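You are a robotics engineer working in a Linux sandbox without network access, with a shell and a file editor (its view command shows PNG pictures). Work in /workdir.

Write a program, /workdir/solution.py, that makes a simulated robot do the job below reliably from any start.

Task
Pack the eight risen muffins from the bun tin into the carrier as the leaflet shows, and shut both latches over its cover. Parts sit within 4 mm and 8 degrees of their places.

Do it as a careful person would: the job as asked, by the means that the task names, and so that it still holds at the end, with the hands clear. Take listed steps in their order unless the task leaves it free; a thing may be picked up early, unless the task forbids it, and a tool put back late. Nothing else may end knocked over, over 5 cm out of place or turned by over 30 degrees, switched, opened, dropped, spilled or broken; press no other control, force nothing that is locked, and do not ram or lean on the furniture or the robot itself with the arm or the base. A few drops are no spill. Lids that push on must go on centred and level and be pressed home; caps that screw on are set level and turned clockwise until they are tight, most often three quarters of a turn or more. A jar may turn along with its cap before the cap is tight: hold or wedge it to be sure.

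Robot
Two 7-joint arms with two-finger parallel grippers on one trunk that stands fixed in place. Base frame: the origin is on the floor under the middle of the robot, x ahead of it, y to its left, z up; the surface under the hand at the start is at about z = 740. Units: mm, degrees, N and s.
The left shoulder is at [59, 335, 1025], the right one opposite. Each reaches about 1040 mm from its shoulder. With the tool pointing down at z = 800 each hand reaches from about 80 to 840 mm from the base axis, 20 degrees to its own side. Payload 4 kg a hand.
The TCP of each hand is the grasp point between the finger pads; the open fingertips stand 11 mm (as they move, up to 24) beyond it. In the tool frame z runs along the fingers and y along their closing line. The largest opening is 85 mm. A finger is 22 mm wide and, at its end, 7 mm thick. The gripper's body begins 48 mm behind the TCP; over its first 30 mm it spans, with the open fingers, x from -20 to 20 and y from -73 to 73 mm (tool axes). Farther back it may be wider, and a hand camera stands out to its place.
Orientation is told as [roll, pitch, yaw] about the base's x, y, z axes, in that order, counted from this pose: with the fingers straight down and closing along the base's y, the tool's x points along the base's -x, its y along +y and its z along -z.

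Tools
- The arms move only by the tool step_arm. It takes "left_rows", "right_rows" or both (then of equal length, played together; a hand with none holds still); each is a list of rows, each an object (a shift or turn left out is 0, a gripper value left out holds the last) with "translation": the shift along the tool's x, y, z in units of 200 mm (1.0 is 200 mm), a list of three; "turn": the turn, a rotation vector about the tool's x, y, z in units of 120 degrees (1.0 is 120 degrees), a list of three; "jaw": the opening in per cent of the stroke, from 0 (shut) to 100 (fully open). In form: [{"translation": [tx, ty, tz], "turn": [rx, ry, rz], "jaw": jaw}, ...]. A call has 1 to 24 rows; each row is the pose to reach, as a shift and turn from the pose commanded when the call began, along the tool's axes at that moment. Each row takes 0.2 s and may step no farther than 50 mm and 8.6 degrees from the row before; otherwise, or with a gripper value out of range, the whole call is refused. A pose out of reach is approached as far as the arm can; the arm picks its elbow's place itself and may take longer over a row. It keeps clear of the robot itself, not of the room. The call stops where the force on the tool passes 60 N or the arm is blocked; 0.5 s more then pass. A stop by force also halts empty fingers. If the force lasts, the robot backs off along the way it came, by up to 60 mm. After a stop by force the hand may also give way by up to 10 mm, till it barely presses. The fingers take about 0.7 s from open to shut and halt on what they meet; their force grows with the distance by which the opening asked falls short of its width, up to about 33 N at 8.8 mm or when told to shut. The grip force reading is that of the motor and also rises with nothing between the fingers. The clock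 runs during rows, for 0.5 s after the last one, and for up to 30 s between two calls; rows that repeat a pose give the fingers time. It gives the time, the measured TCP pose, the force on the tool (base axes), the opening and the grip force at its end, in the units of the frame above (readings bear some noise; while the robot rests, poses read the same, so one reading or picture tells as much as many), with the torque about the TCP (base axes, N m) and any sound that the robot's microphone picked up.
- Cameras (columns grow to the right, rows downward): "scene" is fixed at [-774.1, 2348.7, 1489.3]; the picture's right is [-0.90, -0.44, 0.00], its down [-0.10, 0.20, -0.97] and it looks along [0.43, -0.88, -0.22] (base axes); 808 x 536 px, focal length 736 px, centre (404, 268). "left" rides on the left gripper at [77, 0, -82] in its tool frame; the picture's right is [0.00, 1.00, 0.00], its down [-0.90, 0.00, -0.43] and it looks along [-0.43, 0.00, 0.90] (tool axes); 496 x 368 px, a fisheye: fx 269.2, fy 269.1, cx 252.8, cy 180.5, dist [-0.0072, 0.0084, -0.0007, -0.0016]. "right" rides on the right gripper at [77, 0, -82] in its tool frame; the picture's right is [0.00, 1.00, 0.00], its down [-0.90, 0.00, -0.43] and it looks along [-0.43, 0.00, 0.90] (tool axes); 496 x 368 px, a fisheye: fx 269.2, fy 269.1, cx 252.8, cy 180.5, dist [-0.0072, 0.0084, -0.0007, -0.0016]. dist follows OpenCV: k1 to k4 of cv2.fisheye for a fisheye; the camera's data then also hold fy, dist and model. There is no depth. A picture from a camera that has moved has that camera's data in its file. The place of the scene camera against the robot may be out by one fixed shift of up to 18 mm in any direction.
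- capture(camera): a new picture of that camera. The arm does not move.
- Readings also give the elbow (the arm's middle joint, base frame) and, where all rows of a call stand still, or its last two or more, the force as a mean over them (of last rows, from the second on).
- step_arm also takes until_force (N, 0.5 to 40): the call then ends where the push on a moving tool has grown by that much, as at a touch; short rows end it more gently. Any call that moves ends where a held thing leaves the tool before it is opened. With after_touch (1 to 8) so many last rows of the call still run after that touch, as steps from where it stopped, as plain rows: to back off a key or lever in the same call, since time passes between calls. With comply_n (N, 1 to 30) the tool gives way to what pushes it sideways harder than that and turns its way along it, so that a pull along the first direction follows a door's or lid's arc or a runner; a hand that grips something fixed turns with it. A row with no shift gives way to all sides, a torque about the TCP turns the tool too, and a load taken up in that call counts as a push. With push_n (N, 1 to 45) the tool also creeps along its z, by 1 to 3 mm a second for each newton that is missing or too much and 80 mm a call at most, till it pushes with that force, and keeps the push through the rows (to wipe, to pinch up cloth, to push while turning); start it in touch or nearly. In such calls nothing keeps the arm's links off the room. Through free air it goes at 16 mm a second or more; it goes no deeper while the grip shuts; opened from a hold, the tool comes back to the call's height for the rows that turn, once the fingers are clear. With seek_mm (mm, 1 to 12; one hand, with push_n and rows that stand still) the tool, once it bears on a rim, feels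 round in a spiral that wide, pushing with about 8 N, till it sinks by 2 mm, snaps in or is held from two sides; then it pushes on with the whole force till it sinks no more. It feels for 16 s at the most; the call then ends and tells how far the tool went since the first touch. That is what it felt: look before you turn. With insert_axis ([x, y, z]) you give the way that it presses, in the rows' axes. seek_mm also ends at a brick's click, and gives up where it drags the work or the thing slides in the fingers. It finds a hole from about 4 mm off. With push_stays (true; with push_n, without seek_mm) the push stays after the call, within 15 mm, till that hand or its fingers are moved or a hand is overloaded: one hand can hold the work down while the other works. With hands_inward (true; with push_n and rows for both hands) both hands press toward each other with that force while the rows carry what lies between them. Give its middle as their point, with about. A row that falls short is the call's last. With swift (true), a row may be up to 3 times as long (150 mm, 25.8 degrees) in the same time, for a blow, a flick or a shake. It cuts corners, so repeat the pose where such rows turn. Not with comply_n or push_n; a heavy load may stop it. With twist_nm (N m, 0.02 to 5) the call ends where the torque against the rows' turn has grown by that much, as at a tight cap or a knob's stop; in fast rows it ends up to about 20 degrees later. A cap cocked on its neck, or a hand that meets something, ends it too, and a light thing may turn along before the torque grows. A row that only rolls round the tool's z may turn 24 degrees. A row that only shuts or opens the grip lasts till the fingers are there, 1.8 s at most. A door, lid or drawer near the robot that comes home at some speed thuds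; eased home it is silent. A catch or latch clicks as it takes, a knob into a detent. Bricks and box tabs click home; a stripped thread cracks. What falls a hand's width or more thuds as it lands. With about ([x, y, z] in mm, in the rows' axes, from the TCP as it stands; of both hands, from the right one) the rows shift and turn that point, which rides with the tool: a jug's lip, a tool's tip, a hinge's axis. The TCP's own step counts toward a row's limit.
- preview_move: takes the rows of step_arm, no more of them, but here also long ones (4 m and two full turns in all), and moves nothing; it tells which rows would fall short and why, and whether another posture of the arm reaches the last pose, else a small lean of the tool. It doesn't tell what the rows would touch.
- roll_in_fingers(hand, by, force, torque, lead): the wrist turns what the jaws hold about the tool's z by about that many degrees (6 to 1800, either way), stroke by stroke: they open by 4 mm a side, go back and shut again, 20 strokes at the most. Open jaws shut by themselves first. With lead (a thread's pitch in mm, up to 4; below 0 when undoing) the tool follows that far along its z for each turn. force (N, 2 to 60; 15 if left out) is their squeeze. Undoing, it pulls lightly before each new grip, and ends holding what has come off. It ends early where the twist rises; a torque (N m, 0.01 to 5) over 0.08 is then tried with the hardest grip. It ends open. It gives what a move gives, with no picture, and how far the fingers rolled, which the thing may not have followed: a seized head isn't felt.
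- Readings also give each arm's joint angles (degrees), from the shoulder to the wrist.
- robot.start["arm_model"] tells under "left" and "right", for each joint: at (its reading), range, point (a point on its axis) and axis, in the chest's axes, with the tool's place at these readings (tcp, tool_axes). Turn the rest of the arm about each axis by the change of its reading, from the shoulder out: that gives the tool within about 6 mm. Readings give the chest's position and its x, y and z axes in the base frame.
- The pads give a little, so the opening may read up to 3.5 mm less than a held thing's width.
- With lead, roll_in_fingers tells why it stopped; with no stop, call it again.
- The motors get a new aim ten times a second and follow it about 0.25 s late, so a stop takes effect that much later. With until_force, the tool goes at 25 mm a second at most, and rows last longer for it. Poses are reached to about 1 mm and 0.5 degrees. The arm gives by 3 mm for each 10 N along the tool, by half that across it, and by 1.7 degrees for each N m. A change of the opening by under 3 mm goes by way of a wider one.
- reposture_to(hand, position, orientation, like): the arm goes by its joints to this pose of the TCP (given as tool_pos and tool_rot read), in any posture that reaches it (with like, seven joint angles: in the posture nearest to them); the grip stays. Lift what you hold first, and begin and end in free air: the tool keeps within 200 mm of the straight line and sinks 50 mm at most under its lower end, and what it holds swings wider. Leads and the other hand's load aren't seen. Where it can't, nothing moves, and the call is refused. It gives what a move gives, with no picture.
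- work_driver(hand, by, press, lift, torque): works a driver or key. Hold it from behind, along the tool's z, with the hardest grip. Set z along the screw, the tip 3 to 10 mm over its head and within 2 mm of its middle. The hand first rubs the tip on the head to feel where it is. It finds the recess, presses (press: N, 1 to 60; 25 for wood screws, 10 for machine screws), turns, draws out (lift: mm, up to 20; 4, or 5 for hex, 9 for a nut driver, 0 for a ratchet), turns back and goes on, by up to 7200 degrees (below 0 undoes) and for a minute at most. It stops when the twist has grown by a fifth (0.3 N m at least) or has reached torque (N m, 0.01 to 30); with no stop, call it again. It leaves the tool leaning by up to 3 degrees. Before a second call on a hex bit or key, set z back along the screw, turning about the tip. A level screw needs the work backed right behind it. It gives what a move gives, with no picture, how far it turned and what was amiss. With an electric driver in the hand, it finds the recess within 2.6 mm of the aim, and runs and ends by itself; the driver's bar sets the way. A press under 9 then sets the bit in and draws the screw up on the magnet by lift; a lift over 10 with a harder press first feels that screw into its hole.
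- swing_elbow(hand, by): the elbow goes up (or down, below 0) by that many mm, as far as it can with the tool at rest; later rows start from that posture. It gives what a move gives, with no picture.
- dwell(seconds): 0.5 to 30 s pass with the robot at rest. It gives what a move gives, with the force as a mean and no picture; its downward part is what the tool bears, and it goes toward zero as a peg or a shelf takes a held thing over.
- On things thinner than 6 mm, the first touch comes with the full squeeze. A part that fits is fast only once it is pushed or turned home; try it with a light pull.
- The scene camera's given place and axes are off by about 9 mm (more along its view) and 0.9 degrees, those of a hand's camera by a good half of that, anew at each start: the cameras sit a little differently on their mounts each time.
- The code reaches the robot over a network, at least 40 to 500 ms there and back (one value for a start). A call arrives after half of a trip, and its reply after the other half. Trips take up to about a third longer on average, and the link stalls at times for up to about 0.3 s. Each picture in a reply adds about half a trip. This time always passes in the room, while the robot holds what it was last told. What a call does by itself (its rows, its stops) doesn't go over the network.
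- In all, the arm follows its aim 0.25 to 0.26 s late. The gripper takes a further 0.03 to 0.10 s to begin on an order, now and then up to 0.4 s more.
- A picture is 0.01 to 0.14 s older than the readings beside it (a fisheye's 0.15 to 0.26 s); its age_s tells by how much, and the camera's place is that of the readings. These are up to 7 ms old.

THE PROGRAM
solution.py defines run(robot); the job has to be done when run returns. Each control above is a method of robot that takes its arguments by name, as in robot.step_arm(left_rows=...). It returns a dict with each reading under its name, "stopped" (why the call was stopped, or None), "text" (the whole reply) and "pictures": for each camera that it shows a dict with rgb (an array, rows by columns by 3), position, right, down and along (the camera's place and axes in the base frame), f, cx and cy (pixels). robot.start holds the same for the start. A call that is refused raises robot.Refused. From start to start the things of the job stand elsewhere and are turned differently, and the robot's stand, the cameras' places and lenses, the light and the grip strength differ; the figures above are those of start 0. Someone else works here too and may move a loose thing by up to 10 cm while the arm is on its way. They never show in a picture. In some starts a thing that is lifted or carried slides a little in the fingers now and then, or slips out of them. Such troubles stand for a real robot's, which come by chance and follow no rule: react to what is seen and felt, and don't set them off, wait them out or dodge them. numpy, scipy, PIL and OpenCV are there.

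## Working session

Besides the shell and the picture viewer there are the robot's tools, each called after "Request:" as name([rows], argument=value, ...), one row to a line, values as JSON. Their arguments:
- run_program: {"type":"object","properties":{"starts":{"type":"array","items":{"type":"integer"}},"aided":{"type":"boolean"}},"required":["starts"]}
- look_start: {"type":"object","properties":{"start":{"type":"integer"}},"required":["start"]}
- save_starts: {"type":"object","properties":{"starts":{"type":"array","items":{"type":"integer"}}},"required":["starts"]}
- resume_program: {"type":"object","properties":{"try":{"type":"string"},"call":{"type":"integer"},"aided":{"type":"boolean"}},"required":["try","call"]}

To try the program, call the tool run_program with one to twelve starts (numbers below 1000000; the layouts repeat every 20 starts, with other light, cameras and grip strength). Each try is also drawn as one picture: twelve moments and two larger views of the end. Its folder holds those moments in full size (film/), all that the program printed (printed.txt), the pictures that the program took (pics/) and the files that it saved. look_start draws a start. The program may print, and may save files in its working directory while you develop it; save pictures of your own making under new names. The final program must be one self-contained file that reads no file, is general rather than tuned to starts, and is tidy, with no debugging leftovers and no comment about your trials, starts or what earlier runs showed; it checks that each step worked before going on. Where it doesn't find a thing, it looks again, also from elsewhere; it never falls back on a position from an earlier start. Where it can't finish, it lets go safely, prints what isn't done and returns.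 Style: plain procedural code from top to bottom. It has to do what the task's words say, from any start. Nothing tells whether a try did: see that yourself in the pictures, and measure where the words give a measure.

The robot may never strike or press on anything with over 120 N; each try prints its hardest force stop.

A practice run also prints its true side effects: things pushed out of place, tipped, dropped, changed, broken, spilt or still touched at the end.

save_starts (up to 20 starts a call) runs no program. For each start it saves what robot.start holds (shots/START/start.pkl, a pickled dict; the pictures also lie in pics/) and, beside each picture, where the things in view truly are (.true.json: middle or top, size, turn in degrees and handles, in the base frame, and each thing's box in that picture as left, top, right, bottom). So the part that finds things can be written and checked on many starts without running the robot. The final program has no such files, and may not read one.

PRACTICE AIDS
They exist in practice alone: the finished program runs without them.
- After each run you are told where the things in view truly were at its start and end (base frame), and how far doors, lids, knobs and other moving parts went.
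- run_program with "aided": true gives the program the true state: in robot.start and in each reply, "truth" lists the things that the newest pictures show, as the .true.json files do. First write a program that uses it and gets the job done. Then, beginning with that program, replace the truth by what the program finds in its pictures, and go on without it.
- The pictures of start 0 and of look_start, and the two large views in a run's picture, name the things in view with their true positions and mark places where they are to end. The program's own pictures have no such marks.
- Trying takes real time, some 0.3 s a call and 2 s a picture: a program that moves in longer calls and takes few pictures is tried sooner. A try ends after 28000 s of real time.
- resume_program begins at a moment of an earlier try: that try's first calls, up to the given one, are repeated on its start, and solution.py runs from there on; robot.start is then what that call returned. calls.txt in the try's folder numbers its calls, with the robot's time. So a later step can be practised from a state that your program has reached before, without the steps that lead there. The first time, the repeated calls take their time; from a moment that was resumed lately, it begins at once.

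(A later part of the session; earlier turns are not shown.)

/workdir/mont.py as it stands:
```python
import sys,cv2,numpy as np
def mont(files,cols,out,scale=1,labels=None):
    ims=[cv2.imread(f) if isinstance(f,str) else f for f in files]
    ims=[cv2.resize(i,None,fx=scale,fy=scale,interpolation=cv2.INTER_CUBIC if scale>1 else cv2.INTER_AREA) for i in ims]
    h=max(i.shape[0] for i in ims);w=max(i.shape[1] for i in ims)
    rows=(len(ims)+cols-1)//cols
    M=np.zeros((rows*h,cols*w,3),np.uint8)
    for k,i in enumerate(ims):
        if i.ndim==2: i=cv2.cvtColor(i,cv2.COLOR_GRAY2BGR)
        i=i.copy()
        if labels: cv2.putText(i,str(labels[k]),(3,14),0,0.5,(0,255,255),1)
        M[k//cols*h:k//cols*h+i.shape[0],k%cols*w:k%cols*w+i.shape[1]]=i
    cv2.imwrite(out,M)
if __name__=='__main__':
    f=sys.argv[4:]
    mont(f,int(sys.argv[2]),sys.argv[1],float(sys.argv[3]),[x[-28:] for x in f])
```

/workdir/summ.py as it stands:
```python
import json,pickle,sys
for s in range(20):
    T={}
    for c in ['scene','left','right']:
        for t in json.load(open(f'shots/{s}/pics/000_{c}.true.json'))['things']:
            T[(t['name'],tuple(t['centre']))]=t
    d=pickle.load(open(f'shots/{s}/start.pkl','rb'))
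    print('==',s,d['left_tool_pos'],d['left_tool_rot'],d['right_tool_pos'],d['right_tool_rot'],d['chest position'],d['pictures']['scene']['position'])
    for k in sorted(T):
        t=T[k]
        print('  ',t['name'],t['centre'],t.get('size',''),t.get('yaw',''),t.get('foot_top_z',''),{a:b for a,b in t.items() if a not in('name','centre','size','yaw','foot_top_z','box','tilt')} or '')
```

View /workdir/v/a.png

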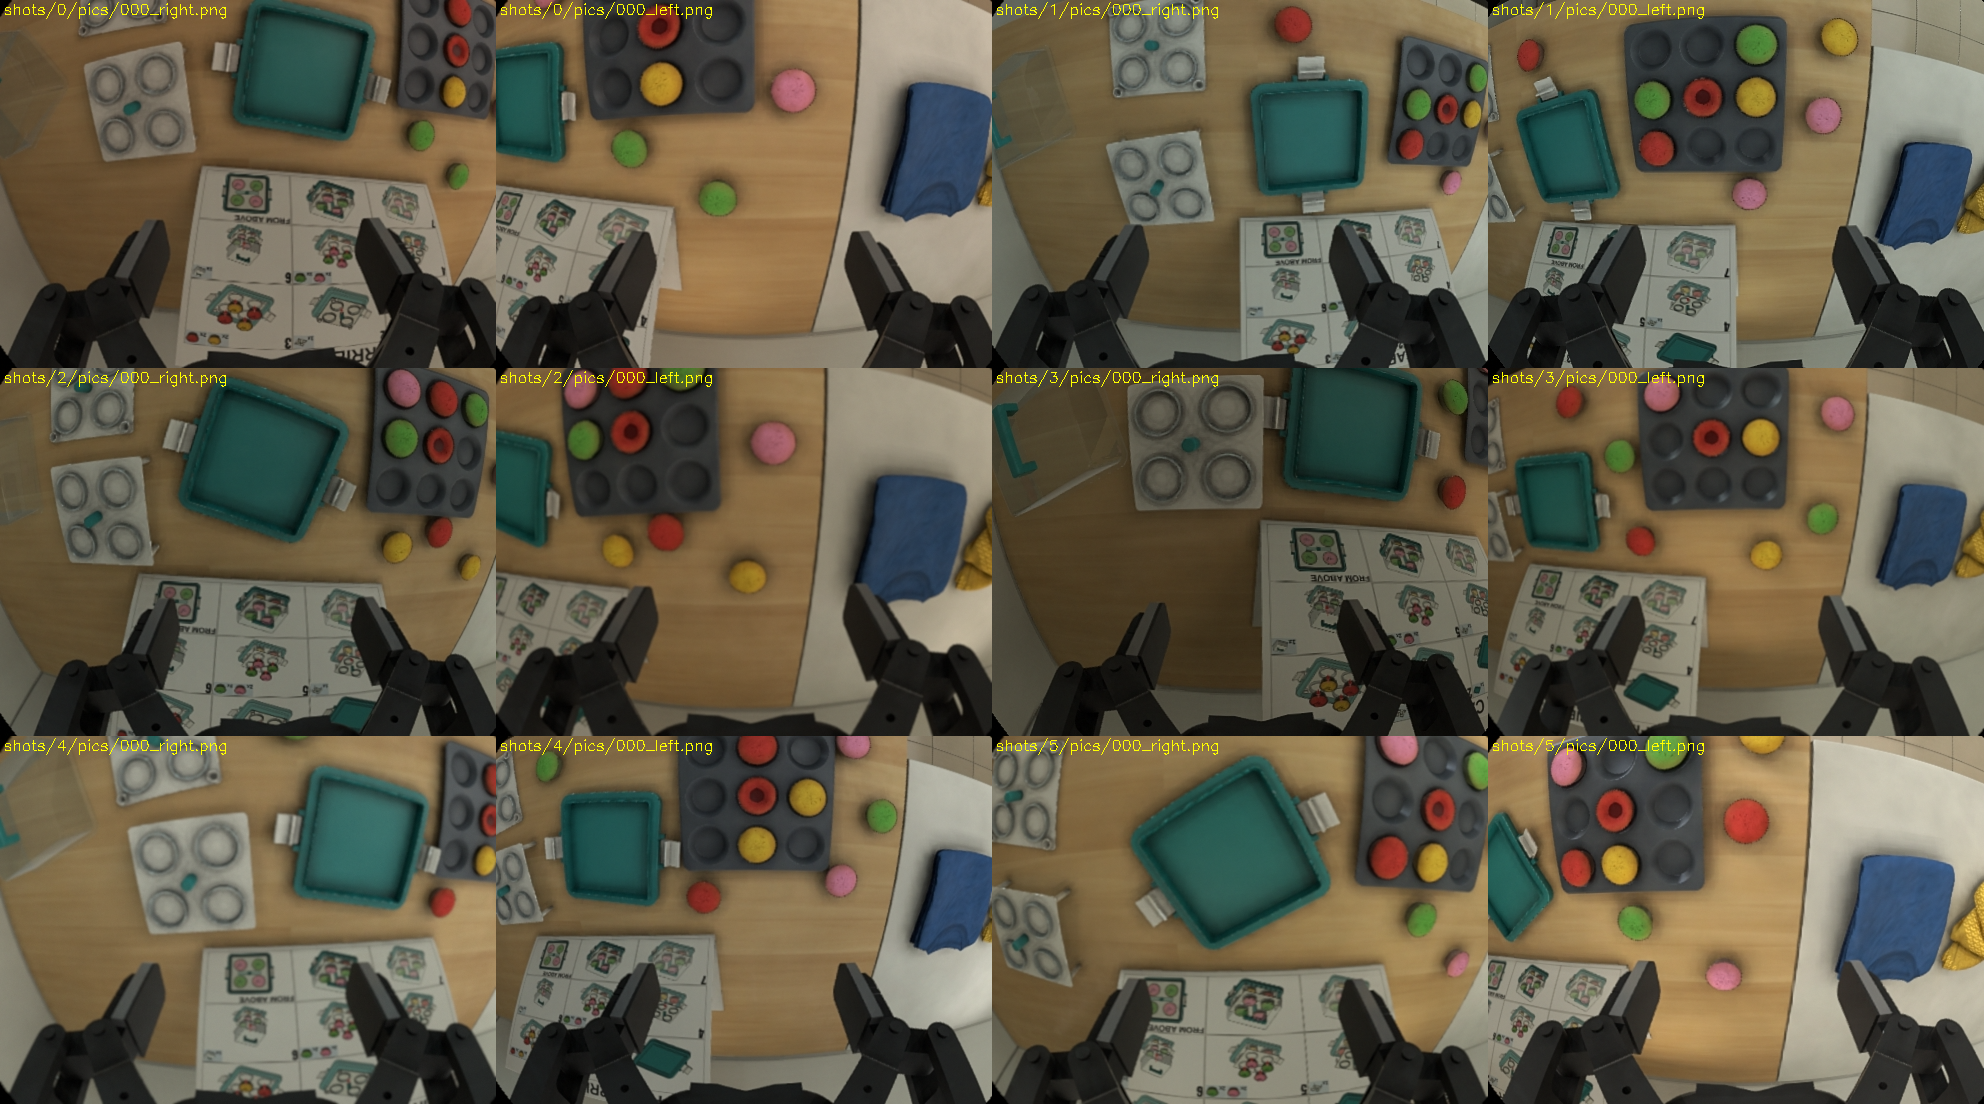

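View /workdir/v/b.png

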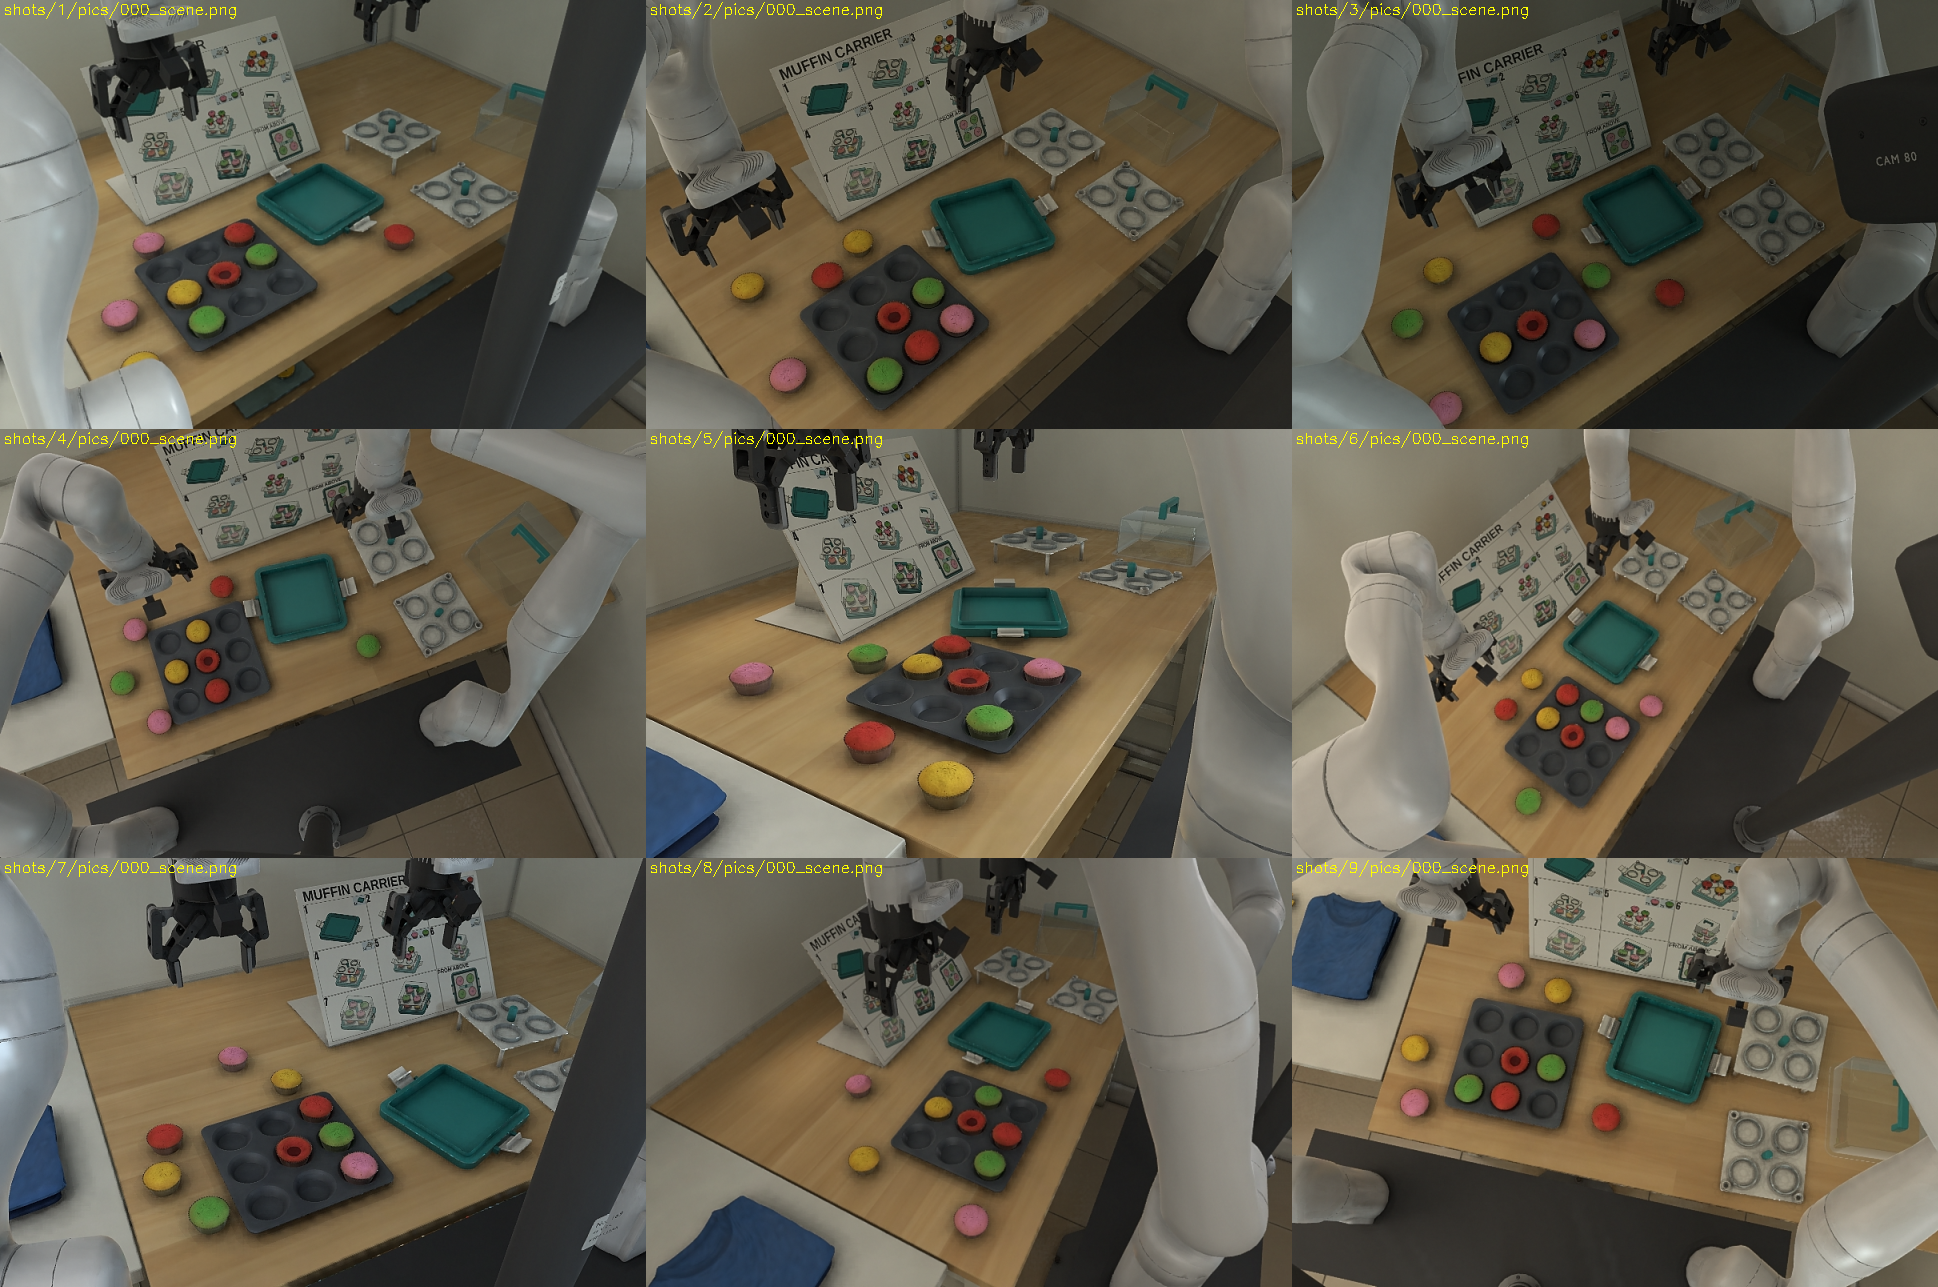

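Request:
look_start(start=2)

```text
time_s: 0.0
left_tool_pos: [498.2, 217.2, 1012.4]
left_tool_rot: [0.0, 0.0, 0.1]
left_ft_force: [-0.2, -0.2, -0.5]
left_torque: [0.02, -0.03, 0.01]
left_finger_gap: 85.0
left_gripper_force: 0.0
left_joint angles: [-11.2, 26.2, -39.0, 85.3, 16.8, 74.5, 150.5]
left_elbow: [235.7, 371.8, 1401.2]
right_tool_pos: [502.5, -207.5, 1024.8]
right_tool_rot: [0.0, -0.1, 0.0]
right_ft_force: [-0.5, 0.4, -0.2]
right_torque: [-0.04, -0.02, -0.01]
right_finger_gap: 85.3
right_gripper_force: 0.0
right_joint angles: [-19.1, 32.4, -58.2, 82.1, 27.5, 80.5, 140.5]
right_elbow: [264.4, -408.3, 1380.8]
chest position: [-0.1, 0.1, 1024.8]
chest axes: [[1.0, 0.0004, 0.0], [-0.0004, 1.0, 0.0], [0.0, 0.0, 1.0]]
pictures: runs/002_start2/pics/000_scene.png, runs/002_start2/pics/000_right.png, runs/002_start2/pics/000_left.png
```

```bash
cd /workdir; python3 summ.py | sed -n '222,400p' | grep -v "latch\|sunken" | sed 's/\.0//g; s/\[54, 54, 33\]//; s/\[740, [0-9]*\]//'
```

```text
== 13 [508.7, 190.5, 1013.4] [0, -0.1, 0.1] [500.9, -211.6, 997] [0, -0.1, 0] [-0, -0.1, 1024.6] [-160.   291.4 1673.2]
   bun tin [370, 165, 748] [229, 229, 16] -90  
   carrier base [443, -123, 751] [208, 190, 23] -103  
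   carrier cover [375, -637, 801] [188, 188, 122] -108  
   carrier leaflet [713, -194, 873] [420, 193, 265] -89  
   flat deck [300, -363, 756] [156, 156, 32] -89  
   legged deck [505, -403, 779] [156, 156, 78] -10  
   small green muffin [352, 336, 756]  178  
   small green muffin [370, 92, 759]  125 [743, 776] 
   small pink muffin [271, -57, 756]  172  
   small pink muffin [529, 325, 756]  -152  
   small red muffin [297, 165, 759]  -35 [743, 776] 
   small red muffin [577, 202, 756]  4  
   small yellow muffin [278, 20, 756]  -89  
   small yellow muffin [530, 58, 756]  -55  
== 14 [520.7, 156.2, 1026.8] [0, -0.1, 0.1] [558.8, -284.8, 980.1] [0, 0, 0] [-0, -0.1, 1024.8] [ -14.2  138.  1717.2]
   carrier base [408, -246, 751] [208, 190, 23] -87  
   carrier cover [458, -732, 801] [188, 188, 122] 58  
   carrier leaflet [750, -257, 873] [420, 193, 265] -89  
   flat deck [341, -489, 756] [156, 156, 32] -91  
   legged deck [533, -486, 779] [156, 156, 78] -95  
   small green muffin [347, 88, 759]  -7 [743, 776] 
   small green muffin [420, -58, 759]  125 [743, 776] 
   small pink muffin [576, -91, 756]  -103  
   small pink muffin [582, 182, 756]  136  
   small red muffin [412, 207, 756]  104  
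   small red muffin [598, 38, 756]  -59  
   small yellow muffin [420, 88, 759]  40 [743, 776] 
   small yellow muffin [493, 15, 759]  106 [743, 776] 
== 15 [442.5, 125.1, 1041.3] [0, 0, 0] [410.3, -208, 1078.8] [0, 0, 0] [0.1, 0.1, 1024.8] [ 183.9  628.2 1432.6]
   bun tin [470, 115, 748] [229, 229, 16] -90  
   carrier base [505, -161, 751] [208, 190, 23] -93  
   carrier cover [495, -640, 801] [188, 188, 122] 164  
   flat deck [397, -384, 756] [156, 156, 32] -80  
   legged deck [605, -377, 779] [156, 156, 78] 99  
   small green muffin [470, 42, 759]  125 [743, 776] 
   small green muffin [656, 161, 756]  -120  
   small pink muffin [474, 287, 756]  -9  
   small pink muffin [670, -62, 756]  -96  
   small red muffin [397, 115, 759]  -35 [743, 776] 
   small red muffin [639, 49, 756]  -173  
   small yellow muffin [335, -64, 756]  -21  
   small yellow muffin [351, 299, 756]  -10  
== 16 [477.3, 259.5, 1043] [0.1, 0, 0] [428.8, -165.9, 1058.4] [0, 0, 0] [-0, 0.1, 1024.8] [  13.7  361.  1730. ]
   bun tin [370, 165, 748] [229, 229, 16] -90  
   carrier base [456, -141, 751] [208, 190, 23] 179  
   carrier cover [400, -598, 801] [188, 188, 122] 31  
   flat deck [280, -366, 756] [156, 156, 32] -90  
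   legged deck [478, -355, 779] [156, 156, 78] -90  
   small green muffin [326, 348, 756]  69  
   small green muffin [523, 163, 756]  6  
   small pink muffin [269, 24, 756]  107  
   small pink muffin [509, 323, 756]  25  
   small red muffin [450, 12, 756]  -26  
   small red muffin [541, 72, 756]  -107  
   small yellow muffin [272, -63, 756]  0  
   small yellow muffin [370, 238, 759]  40 [743, 776] 
== 17 [482.2, 250.6, 1016.8] [0, 0, 0.1] [424.8, -176.2, 1078.8] [0.1, -0.1, 0] [-0, -0.1, 1024.8] [  -8.2 1076.9 1251.1]
   bun tin [420, 165, 748] [229, 229, 16] -90  
   carrier base [520, -137, 751] [208, 190, 23] 96  
   carrier cover [486, -598, 801] [188, 188, 122] -177  
   flat deck [352, -377, 756] [156, 156, 32] -93  
   legged deck [544, -354, 779] [156, 156, 78] -85  
   small green muffin [420, 92, 759]  125 [743, 776] 
   small green muffin [426, 349, 756]  144  
   small pink muffin [360, -140, 756]  -113  
   small pink muffin [493, 238, 759]  -54 [743, 776] 
   small red muffin [324, -39, 756]  -12  
   small red muffin [560, 47, 756]  65  
   small yellow muffin [420, 238, 759]  40 [743, 776] 
   small yellow muffin [576, 157, 756]  76  
== 18 [451.7, 86.5, 1064.3] [0, 0, 0] [522.8, -346.2, 1011.4] [0, -0.1, 0.1] [-0, -0, 1024.9] [ -11.   323.  1598.8]
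   bun tin [420, 15, 748] [229, 229, 16] -90  
   carrier base [391, -266, 751] [208, 190, 23] -163  
   carrier cover [441, -706, 801] [188, 188, 122] 97  
   carrier leaflet [767, -266, 873] [420, 193, 265] -84  
   flat deck [349, -489, 756] [156, 156, 32] -95  
   legged deck [543, -486, 779] [156, 156, 78] -87  
   small green muffin [347, 88, 759]  -7 [743, 776] 
   small green muffin [420, -58, 759]  125 [743, 776] 
   small pink muffin [550, 198, 756]  149  
   small pink muffin [588, -274, 756]  54  
   small red muffin [347, 15, 759]  -35 [743, 776] 
   small red muffin [581, 58, 756]  -82  
   small yellow muffin [296, 195, 756]  44  
   small yellow muffin [589, -52, 756]  120  
== 19 [376.1, 7.1, 990.4] [0, 0, 0] [502.8, -375.1, 1004] [0, -0.1, 0.1] [0, 0.1, 1024.9] [ 160.4  634.7 1130.2]
   bun tin [370, 15, 748] [229, 229, 16] -90  
   carrier base [439, -279, 751] [208, 190, 23] -10  
   carrier cover [432, -764, 801] [188, 188, 122] 156  
   carrier leaflet [715, -273, 873] [420, 193, 265] -90  
   flat deck [307, -512, 756] [156, 156, 32] -93  
   legged deck [507, -502, 779] [156, 156, 78] -80  
   small green muffin [370, -58, 759]  125 [743, 776] 
   small green muffin [376, 181, 756]  13  
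   small pink muffin [261, -167, 756]  103  
   small pink muffin [613, 87, 756]  -47  
   small red muffin [297, 15, 759]  -35 [743, 776] 
   small red muffin [443, -58, 759]  31 [743, 776] 
   small yellow muffin [443, 15, 759]  106 [743, 776] 
   small yellow muffin [550, -71, 756]  -68  
```

View /workdir/runs/002_start2/pics/000_scene.png

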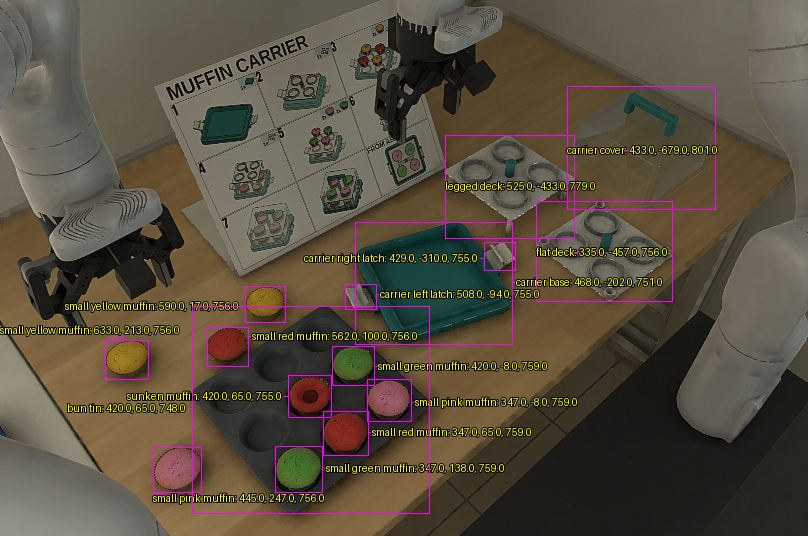

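```bash
cd /workdir; cat > lib0.py <<'E'
import numpy as np, cv2, json, pickle
from scipy.spatial.transform import Rotation as Rot
R0=np.diag([-1.,1,-1])
def rot(roll=0,pitch=0,yaw=0):
    return Rot.from_euler('xyz',[roll,pitch,yaw],degrees=True).as_matrix()@R0
class S: pass
def pose(h): 
    return np.array(S.r[h+'_tool_pos']),rot(*S.r[h+'_tool_rot'])
def goto(h,p,R=None,jaw=None,step=45,**kw):
    p=np.array(p,float)
    while True:
        p0,Ra=pose(h)
        if R is None: R=Ra
        d=Ra.T@(p-p0); w=Rot.from_matrix(Ra.T@R).as_rotvec(degrees=True)
        n=max(1,int(np.ceil(max(np.linalg.norm(d)/step,np.linalg.norm(w)/8))))
        rows=[]
        for i in range(1,min(n,24)+1):
            r={'translation':list(d*i/n/200),'turn':list(w*i/n/120)}
            if jaw is not None: r['jaw']=jaw
            rows.append(r)
        S.r=S.robot.step_arm(**{h+'_rows':rows},**kw)
        if n<=24 or S.r['stopped']: break
    print(h,'goto',p.round(1),'->',S.r[h+'_tool_pos'],S.r[h+'_tool_rot'],S.r[h+'_ft_force'],S.r[h+'_finger_gap'],S.r['stopped'],S.r[h+'_joint angles'])
    return S.r
def snap(h):
    r=S.robot.capture(camera=h)
    return r
def camto(h,target,dist,R,**kw):
    al=R@np.array([-0.43,0,0.903]); c=np.array(target)-al*dist
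    goto(h,c-R@np.array([77,0,-82.]),R,**kw)
def T(name,r=None):
    return [t for t in (r or S.robot.start)['truth'] if name in t['name']]
E
cat lib0.py > solution.py; cat >> solution.py <<'E'
def run(robot):
    S.robot=robot; S.r=robot.start
    print(robot.start['truth'])
    h='right'
    goto('left',[450,350,1050]); print(S.r.keys(), S.r['text'], S.r.get('pictures',{}).keys())
    R=rot(0,-35,0)
    for z,x in [(930,720),(820,660)]:
      for y in [-240,-110,20]:
        camto(h,[x,y,z],215,R); r=snap(h)
    print(r.keys(), r['text'])
    goto(h,[450,-150,950],rot())
    for tgt,d in [([439,-152,750],250),([479,-392,800],230),([280,-431,750],250),([421,-671,800],300)]:
        camto(h,tgt,d,rot(0,25,0)); snap(h)
        camto(h,tgt,d,rot(0,0,0)); snap(h)
E
```

```text
(no output)
```

Request:
run_program(starts=[0], aided=true)

```text
start 0: the program ran to its end; ended at 35 s after 30 calls; force stops 0; side effects: none; picture: runs/003_start0/film.png
truly, at the start (base frame, mm): carrier base middle [439.0, -152.0, 751.0], turned 81.0 degrees; flat deck middle [280.0, -431.0, 756.0], turned -91.0 degrees; legged deck middle [479.0, -392.0, 779.0], turned -86.0 degrees; small red muffin middle [297.0, 115.0, 759.0], turned -35.0 degrees; small yellow muffin middle [247.0, 286.0, 756.0], turned 131.0 degrees; small red muffin middle [271.0, -271.0, 756.0], turned 150.0 degrees; small yellow muffin middle [443.0, 115.0, 759.0], turned 106.0 degrees; small green muffin middle [604.0, 178.0, 756.0], turned -168.0 degrees; small pink muffin middle [277.0, -62.0, 756.0], turned -160.0 degrees; small green muffin middle [527.0, 59.0, 756.0], turned -77.0 degrees; small pink muffin middle [455.0, 277.0, 756.0], turned 122.0 degrees; carrier cover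 middle [421.0, -671.0, 801.0], turned 131.0 degrees; sunken muffin middle [370.0, 115.0, 755.0], turned 12.0 degrees; bun tin middle [370.0, 115.0, 748.0], turned -90.0 degrees; carrier left latch middle [421.0, -265.0, 755.0], turned to 65.0 degrees (shut 0.0, open 65.0); carrier leaflet middle [705.0, -110.0, 873.0], turned -95.0 degrees
truly, at the end (base frame, mm): carrier base middle [439.0, -152.0, 751.0], turned 81.0 degrees; flat deck middle [280.0, -431.0, 756.0], turned -91.0 degrees; legged deck middle [479.0, -392.0, 779.0], turned -86.0 degrees; small red muffin middle [297.0, 115.0, 759.0], turned -35.0 degrees; small yellow muffin middle [247.0, 286.0, 756.0], turned 131.0 degrees; small red muffin middle [271.0, -271.0, 756.0], turned 150.0 degrees; small yellow muffin middle [443.0, 115.0, 759.0], turned 106.0 degrees; small green muffin middle [604.0, 178.0, 756.0], turned -168.0 degrees; small pink muffin middle [277.0, -62.0, 756.0], turned -160.0 degrees; small green muffin middle [527.0, 59.0, 756.0], turned -77.0 degrees; small pink muffin middle [455.0, 277.0, 756.0], turned 122.0 degrees; carrier cover middle [421.0, -671.0, 801.0], turned 131.0 degrees; folded blue t-shirt middle [542.0, 521.0, 771.0], turned -89.0 degrees; folded navy t-shirt middle [545.0, 525.0, 750.0], turned -91.0 degrees; sunken muffin middle [370.0, 115.0, 755.0], turned 12.0 degrees; bun tin middle [370.0, 115.0, 748.0], turned -90.0 degrees
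truly, parts that move: carrier left latch turns from 0 (shut) to 65 (open) degrees: 65 at the start, 65 to 65 on the way, 65 at the end; carrier right latch turns from 0 (shut) to 65 (open) degrees: 65 at the start, 65 to 65 on the way, 65 at the end
.3]
left joints allow a turn about the tool's z of: [0.0, -360.0]
chest position: [0.1, 0.0, 1024.9]
chest axes: [[1.0, 0.0001, 0.0], [-0.0001, 1.0, 0.0], [0.0, 0.0, 1.0]] dict_keys([])
right goto [ 643. -240. 1013.] -> [640.3, -240.3, 1012.8] [-0.1, -34.9, -0.2] [0.1, -0.3, 0.8] 85.2 None [-22.8, 28.3, -51.7, 98.7, 56.1, 40.2, 123.5]
right goto [ 643. -110. 1013.] -> [646.1, -110.1, 1011.1] [-0.2, -35.0, 0.1] [-0.1, 0.0, -0.8] 85.2 None [-0.5, 33.3, -46.2, 89.4, 60.6, 50.2, 110.8]
right goto [ 643.   20. 1013.] -> [641.9, 20.1, 1013.7] [0.1, -34.9, 0.1] [-0.8, -1.3, -0.5] 85.2 None [18.0, 41.5, -43.9, 73.8, 63.0, 61.9, 105.7]
right goto [ 583. -240.  903.] -> [585.5, -238.7, 903.2] [0.1, -35.0, 0.1] [-0.9, 0.1, -0.4] 85.2 None [-12.2, 29.2, -36.1, 118.2, 87.9, 25.0, 85.6]
right goto [ 583. -110.  903.] -> [586.5, -109.1, 904.2] [0.1, -35.0, 0.1] [0.0, -1.0, -0.6] 85.2 None [6.0, 35.0, -38.1, 108.4, 80.5, 39.2, 81.6]
right goto [583.  20. 903.] -> [581.1, 17.5, 904.0] [-0.4, -35.0, -0.1] [0.5, -0.3, -0.1] 85.2 None [21.8, 43.4, -39.3, 92.9, 75.4, 52.8, 81.5]
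dict_keys(['stopped', 'text', 'taken', 'truth', 'pictures']) taken
right goto [ 450. -150.  950.] -> [447.4, -150.6, 947.2] [0.3, -0.2, 0.1] [-0.2, 0.0, -0.4] 85.2 None [-15.3, 36.2, -63.7, 97.5, 34.7, 68.3, 122.7]
right goto [ 472.1 -152.   893.2] -> [471.8, -150.6, 893.3] [0.0, 25.0, -0.1] [-0.3, 0.2, 0.5] 85.2 None [-7.4, 57.5, -57.4, 72.6, 29.0, 91.0, 133.1]
right goto [ 408.5 -152.   893.8] -> [408.8, -153.2, 896.3] [0.0, 0.0, 0.0] [0.2, 0.5, 0.6] 85.2 None [-13.9, 36.1, -61.1, 108.6, 37.4, 58.1, 116.3]
right goto [ 512.3 -392.   923.2] -> [513.4, -391.9, 922.6] [0.6, 24.9, 0.3] [-0.2, 1.3, -0.1] 85.2 None [-29.7, 56.1, -55.5, 66.3, 35.2, 101.3, 159.5]
right goto [ 457.1 -392.   925.7] -> [455.3, -391.1, 924.3] [-0.8, 0.0, 0.2] [0.4, -0.4, 0.4] 85.2 None [-51.6, 37.4, -67.7, 104.5, 39.0, 65.5, 150.5]
right goto [ 313.1 -431.   893.2] -> [312.0, -432.2, 891.3] [0.4, 25.1, 0.0] [0.6, 0.6, -0.4] 85.2 None [-55.6, 42.8, -63.0, 109.9, 33.6, 79.7, 155.7]
right goto [ 249.5 -431.   893.8] -> [253.3, -430.5, 892.1] [0.0, 0.0, 0.1] [-0.2, -0.6, 0.5] 85.2 None [-97.0, 27.0, -89.8, 136.6, 36.6, 49.6, 161.6]
right goto [ 453.7 -671.   993.2] -> [423.3, -633.0, 981.7] [0.2, 21.2, -0.1] [-0.4, 0.8, 0.1] 85.2 None [-61.7, 61.6, -83.7, 65.6, 59.8, 117.4, 175.4]
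right goto [ 369.  -671.   988.9] -> [367.6, -672.3, 991.2] [-0.5, 0.0, 0.0] [-0.8, -0.1, -0.1] 85.2 None [-87.4, 62.3, -102.3, 86.1, 62.9, 102.8, 175.2]
```

```bash
cd /workdir; ls runs/003_start0 runs/003_start0/pics; cat runs/003_start0/calls.txt | head -8; head -c 6000 runs/003_start0/printed.txt | tail -c 2800; cat > up.py <<'E'
import sys,cv2,numpy as np
from mont import mont
out,cols,sc,rot=sys.argv[1],int(sys.argv[2]),float(sys.argv[3]),int(sys.argv[4])
ims=[cv2.imread(f) for f in sys.argv[5:]]
ims=[np.clip(i*(235/np.percentile(i,99.5)),0,255).astype(np.uint8) for i in ims]
if rot: ims=[np.ascontiguousarray(i[::-1,::-1]) for i in ims]
mont(ims,cols,out,sc,[f.split('/')[-1] for f in sys.argv[5:]])
E
```

```text
runs/003_start0:
calls.txt
film
film.png
pics
printed.txt
solution.py

runs/003_start0/pics:
000_left.json
000_left.png
000_right.json
000_right.png
000_scene.json
000_scene.png
003_right.json
003_right.png
006_right.json
006_right.png
008_right.json
008_right.png
011_right.json
011_right.png
013_right.json
013_right.png
015_right.json
015_right.png
019_right.json
019_right.png
021_right.json
021_right.png
024_right.json
024_right.png
026_right.json
026_right.png
028_right.json
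028_right.png
031_right.json
031_right.png
033_right.json
033_right.png
035_right.json
035_right.png
1 1.6 s step_arm
2 3.4 s step_arm
3 3.6 s capture
4 5.0 s step_arm
5 5.2 s capture
6 7.4 s step_arm
7 7.6 s capture
8 10.6 s step_arm
les: [-30.6, 14.9, -34.9, 91.4, 8.7, 76.3, 174.5]
left_elbow: [146.9, 387.5, 1434.9]
right_tool_pos: [495.6, -223.6, 1064.5]
right_tool_rot: [0.0, -0.1, 0.0]
right_ft_force: [0.4, -1.2, 0.7]
right_torque: [0.0, 0.03, -0.02]
right_finger_gap: 85.2
right_gripper_force: 0.1
right_joint angles: [-23.5, 31.3, -64.0, 78.4, 27.9, 87.0, 141.6]
right_elbow: [250.6, -426.4, 1387.3]
left joints allow a turn about the tool's z of: [0.0, -360.0]
chest position: [0.1, 0.0, 1024.9]
chest axes: [[1.0, 0.0001, 0.0], [-0.0001, 1.0, 0.0], [0.0, 0.0, 1.0]] dict_keys([])
right goto [ 643. -240. 1013.] -> [640.3, -240.3, 1012.8] [-0.1, -34.9, -0.2] [0.1, -0.3, 0.8] 85.2 None [-22.8, 28.3, -51.7, 98.7, 56.1, 40.2, 123.5]
right goto [ 643. -110. 1013.] -> [646.1, -110.1, 1011.1] [-0.2, -35.0, 0.1] [-0.1, 0.0, -0.8] 85.2 None [-0.5, 33.3, -46.2, 89.4, 60.6, 50.2, 110.8]
right goto [ 643.   20. 1013.] -> [641.9, 20.1, 1013.7] [0.1, -34.9, 0.1] [-0.8, -1.3, -0.5] 85.2 None [18.0, 41.5, -43.9, 73.8, 63.0, 61.9, 105.7]
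right goto [ 583. -240.  903.] -> [585.5, -238.7, 903.2] [0.1, -35.0, 0.1] [-0.9, 0.1, -0.4] 85.2 None [-12.2, 29.2, -36.1, 118.2, 87.9, 25.0, 85.6]
right goto [ 583. -110.  903.] -> [586.5, -109.1, 904.2] [0.1, -35.0, 0.1] [0.0, -1.0, -0.6] 85.2 None [6.0, 35.0, -38.1, 108.4, 80.5, 39.2, 81.6]
right goto [583.  20. 903.] -> [581.1, 17.5, 904.0] [-0.4, -35.0, -0.1] [0.5, -0.3, -0.1] 85.2 None [21.8, 43.4, -39.3, 92.9, 75.4, 52.8, 81.5]
dict_keys(['stopped', 'text', 'taken', 'truth', 'pictures']) taken
right goto [ 450. -150.  950.] -> [447.4, -150.6, 947.2] [0.3, -0.2, 0.1] [-0.2, 0.0, -0.4] 85.2 None [-15.3, 36.2, -63.7, 97.5, 34.7, 68.3, 122.7]
right goto [ 472.1 -152.   893.2] -> [471.8, -150.6, 893.3] [0.0, 25.0, -0.1] [-0.3, 0.2, 0.5] 85.2 None [-7.4, 57.5, -57.4, 72.6, 29.0, 91.0, 133.1]
right goto [ 408.5 -152.   893.8] -> [408.8, -153.2, 896.3] [0.0, 0.0, 0.0] [0.2, 0.5, 0.6] 85.2 None [-13.9, 36.1, -61.1, 108.6, 37.4, 58.1, 116.3]
right goto [ 512.3 -392.   923.2] -> [513.4, -391.9, 922.6] [0.6, 24.9, 0.3] [-0.2, 1.3, -0.1] 85.2 None [-29.7, 56.1, -55.5, 66.3, 35.2, 101.3, 159.5]
right goto [ 457.1 -392.   925.7] -> [455.3, -391.1, 924.3] [-0.8, 0.0, 0.2] [0.4, -0.4, 0.4] 85.2 None [-51.6, 37.4, -67.7, 104.5, 39.0, 65.5, 150.5]
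right goto [ 313.1 -431.   893.2] -> [312.0, -432.2, 891.3] [0.4, 25.1, 0.0] [0.6, 0.6, -0.4] 85.2 None [-55.6, 42.8, -63.0, 109.9, 33.6, 79.7, 155.7]
right goto [ 249.5 -431.   893.8] -> [253.3, -430.5, 892.1] [0.0, 0.0, 0.1] [-0.2, -0.6, 0.5] 85.2 None [-97.0, 27.0, -89.8, 136.6, 36.6, 49.6, 161.6]
right goto [ 453.7 -671.   993.2] -> [423.3, -633.0, 981.7] [0.2, 21.2, -0.1] [-0.4, 0.8, 0.1] 85.2 None [-61.7, 61.6, -83.7, 65.6, 59.8, 117.4, 175.4]
right goto [ 369.  -671.   988.9] -> [367.6, -672.3, 991.2] [-0.5, 0.0, 0.0] [-0.8,
```

```bash
cd /workdir; P=runs/003_start0/pics; python3 up.py v/a.png 2 2 1 $P/008_right.png $P/003_right.png $P/015_right.png $P/011_right.png;  python3 up.py v/b.png 4 1 1 $P/0{19,21,24,26,28,31,33,35}_right.png
```

```text
(no output)
```

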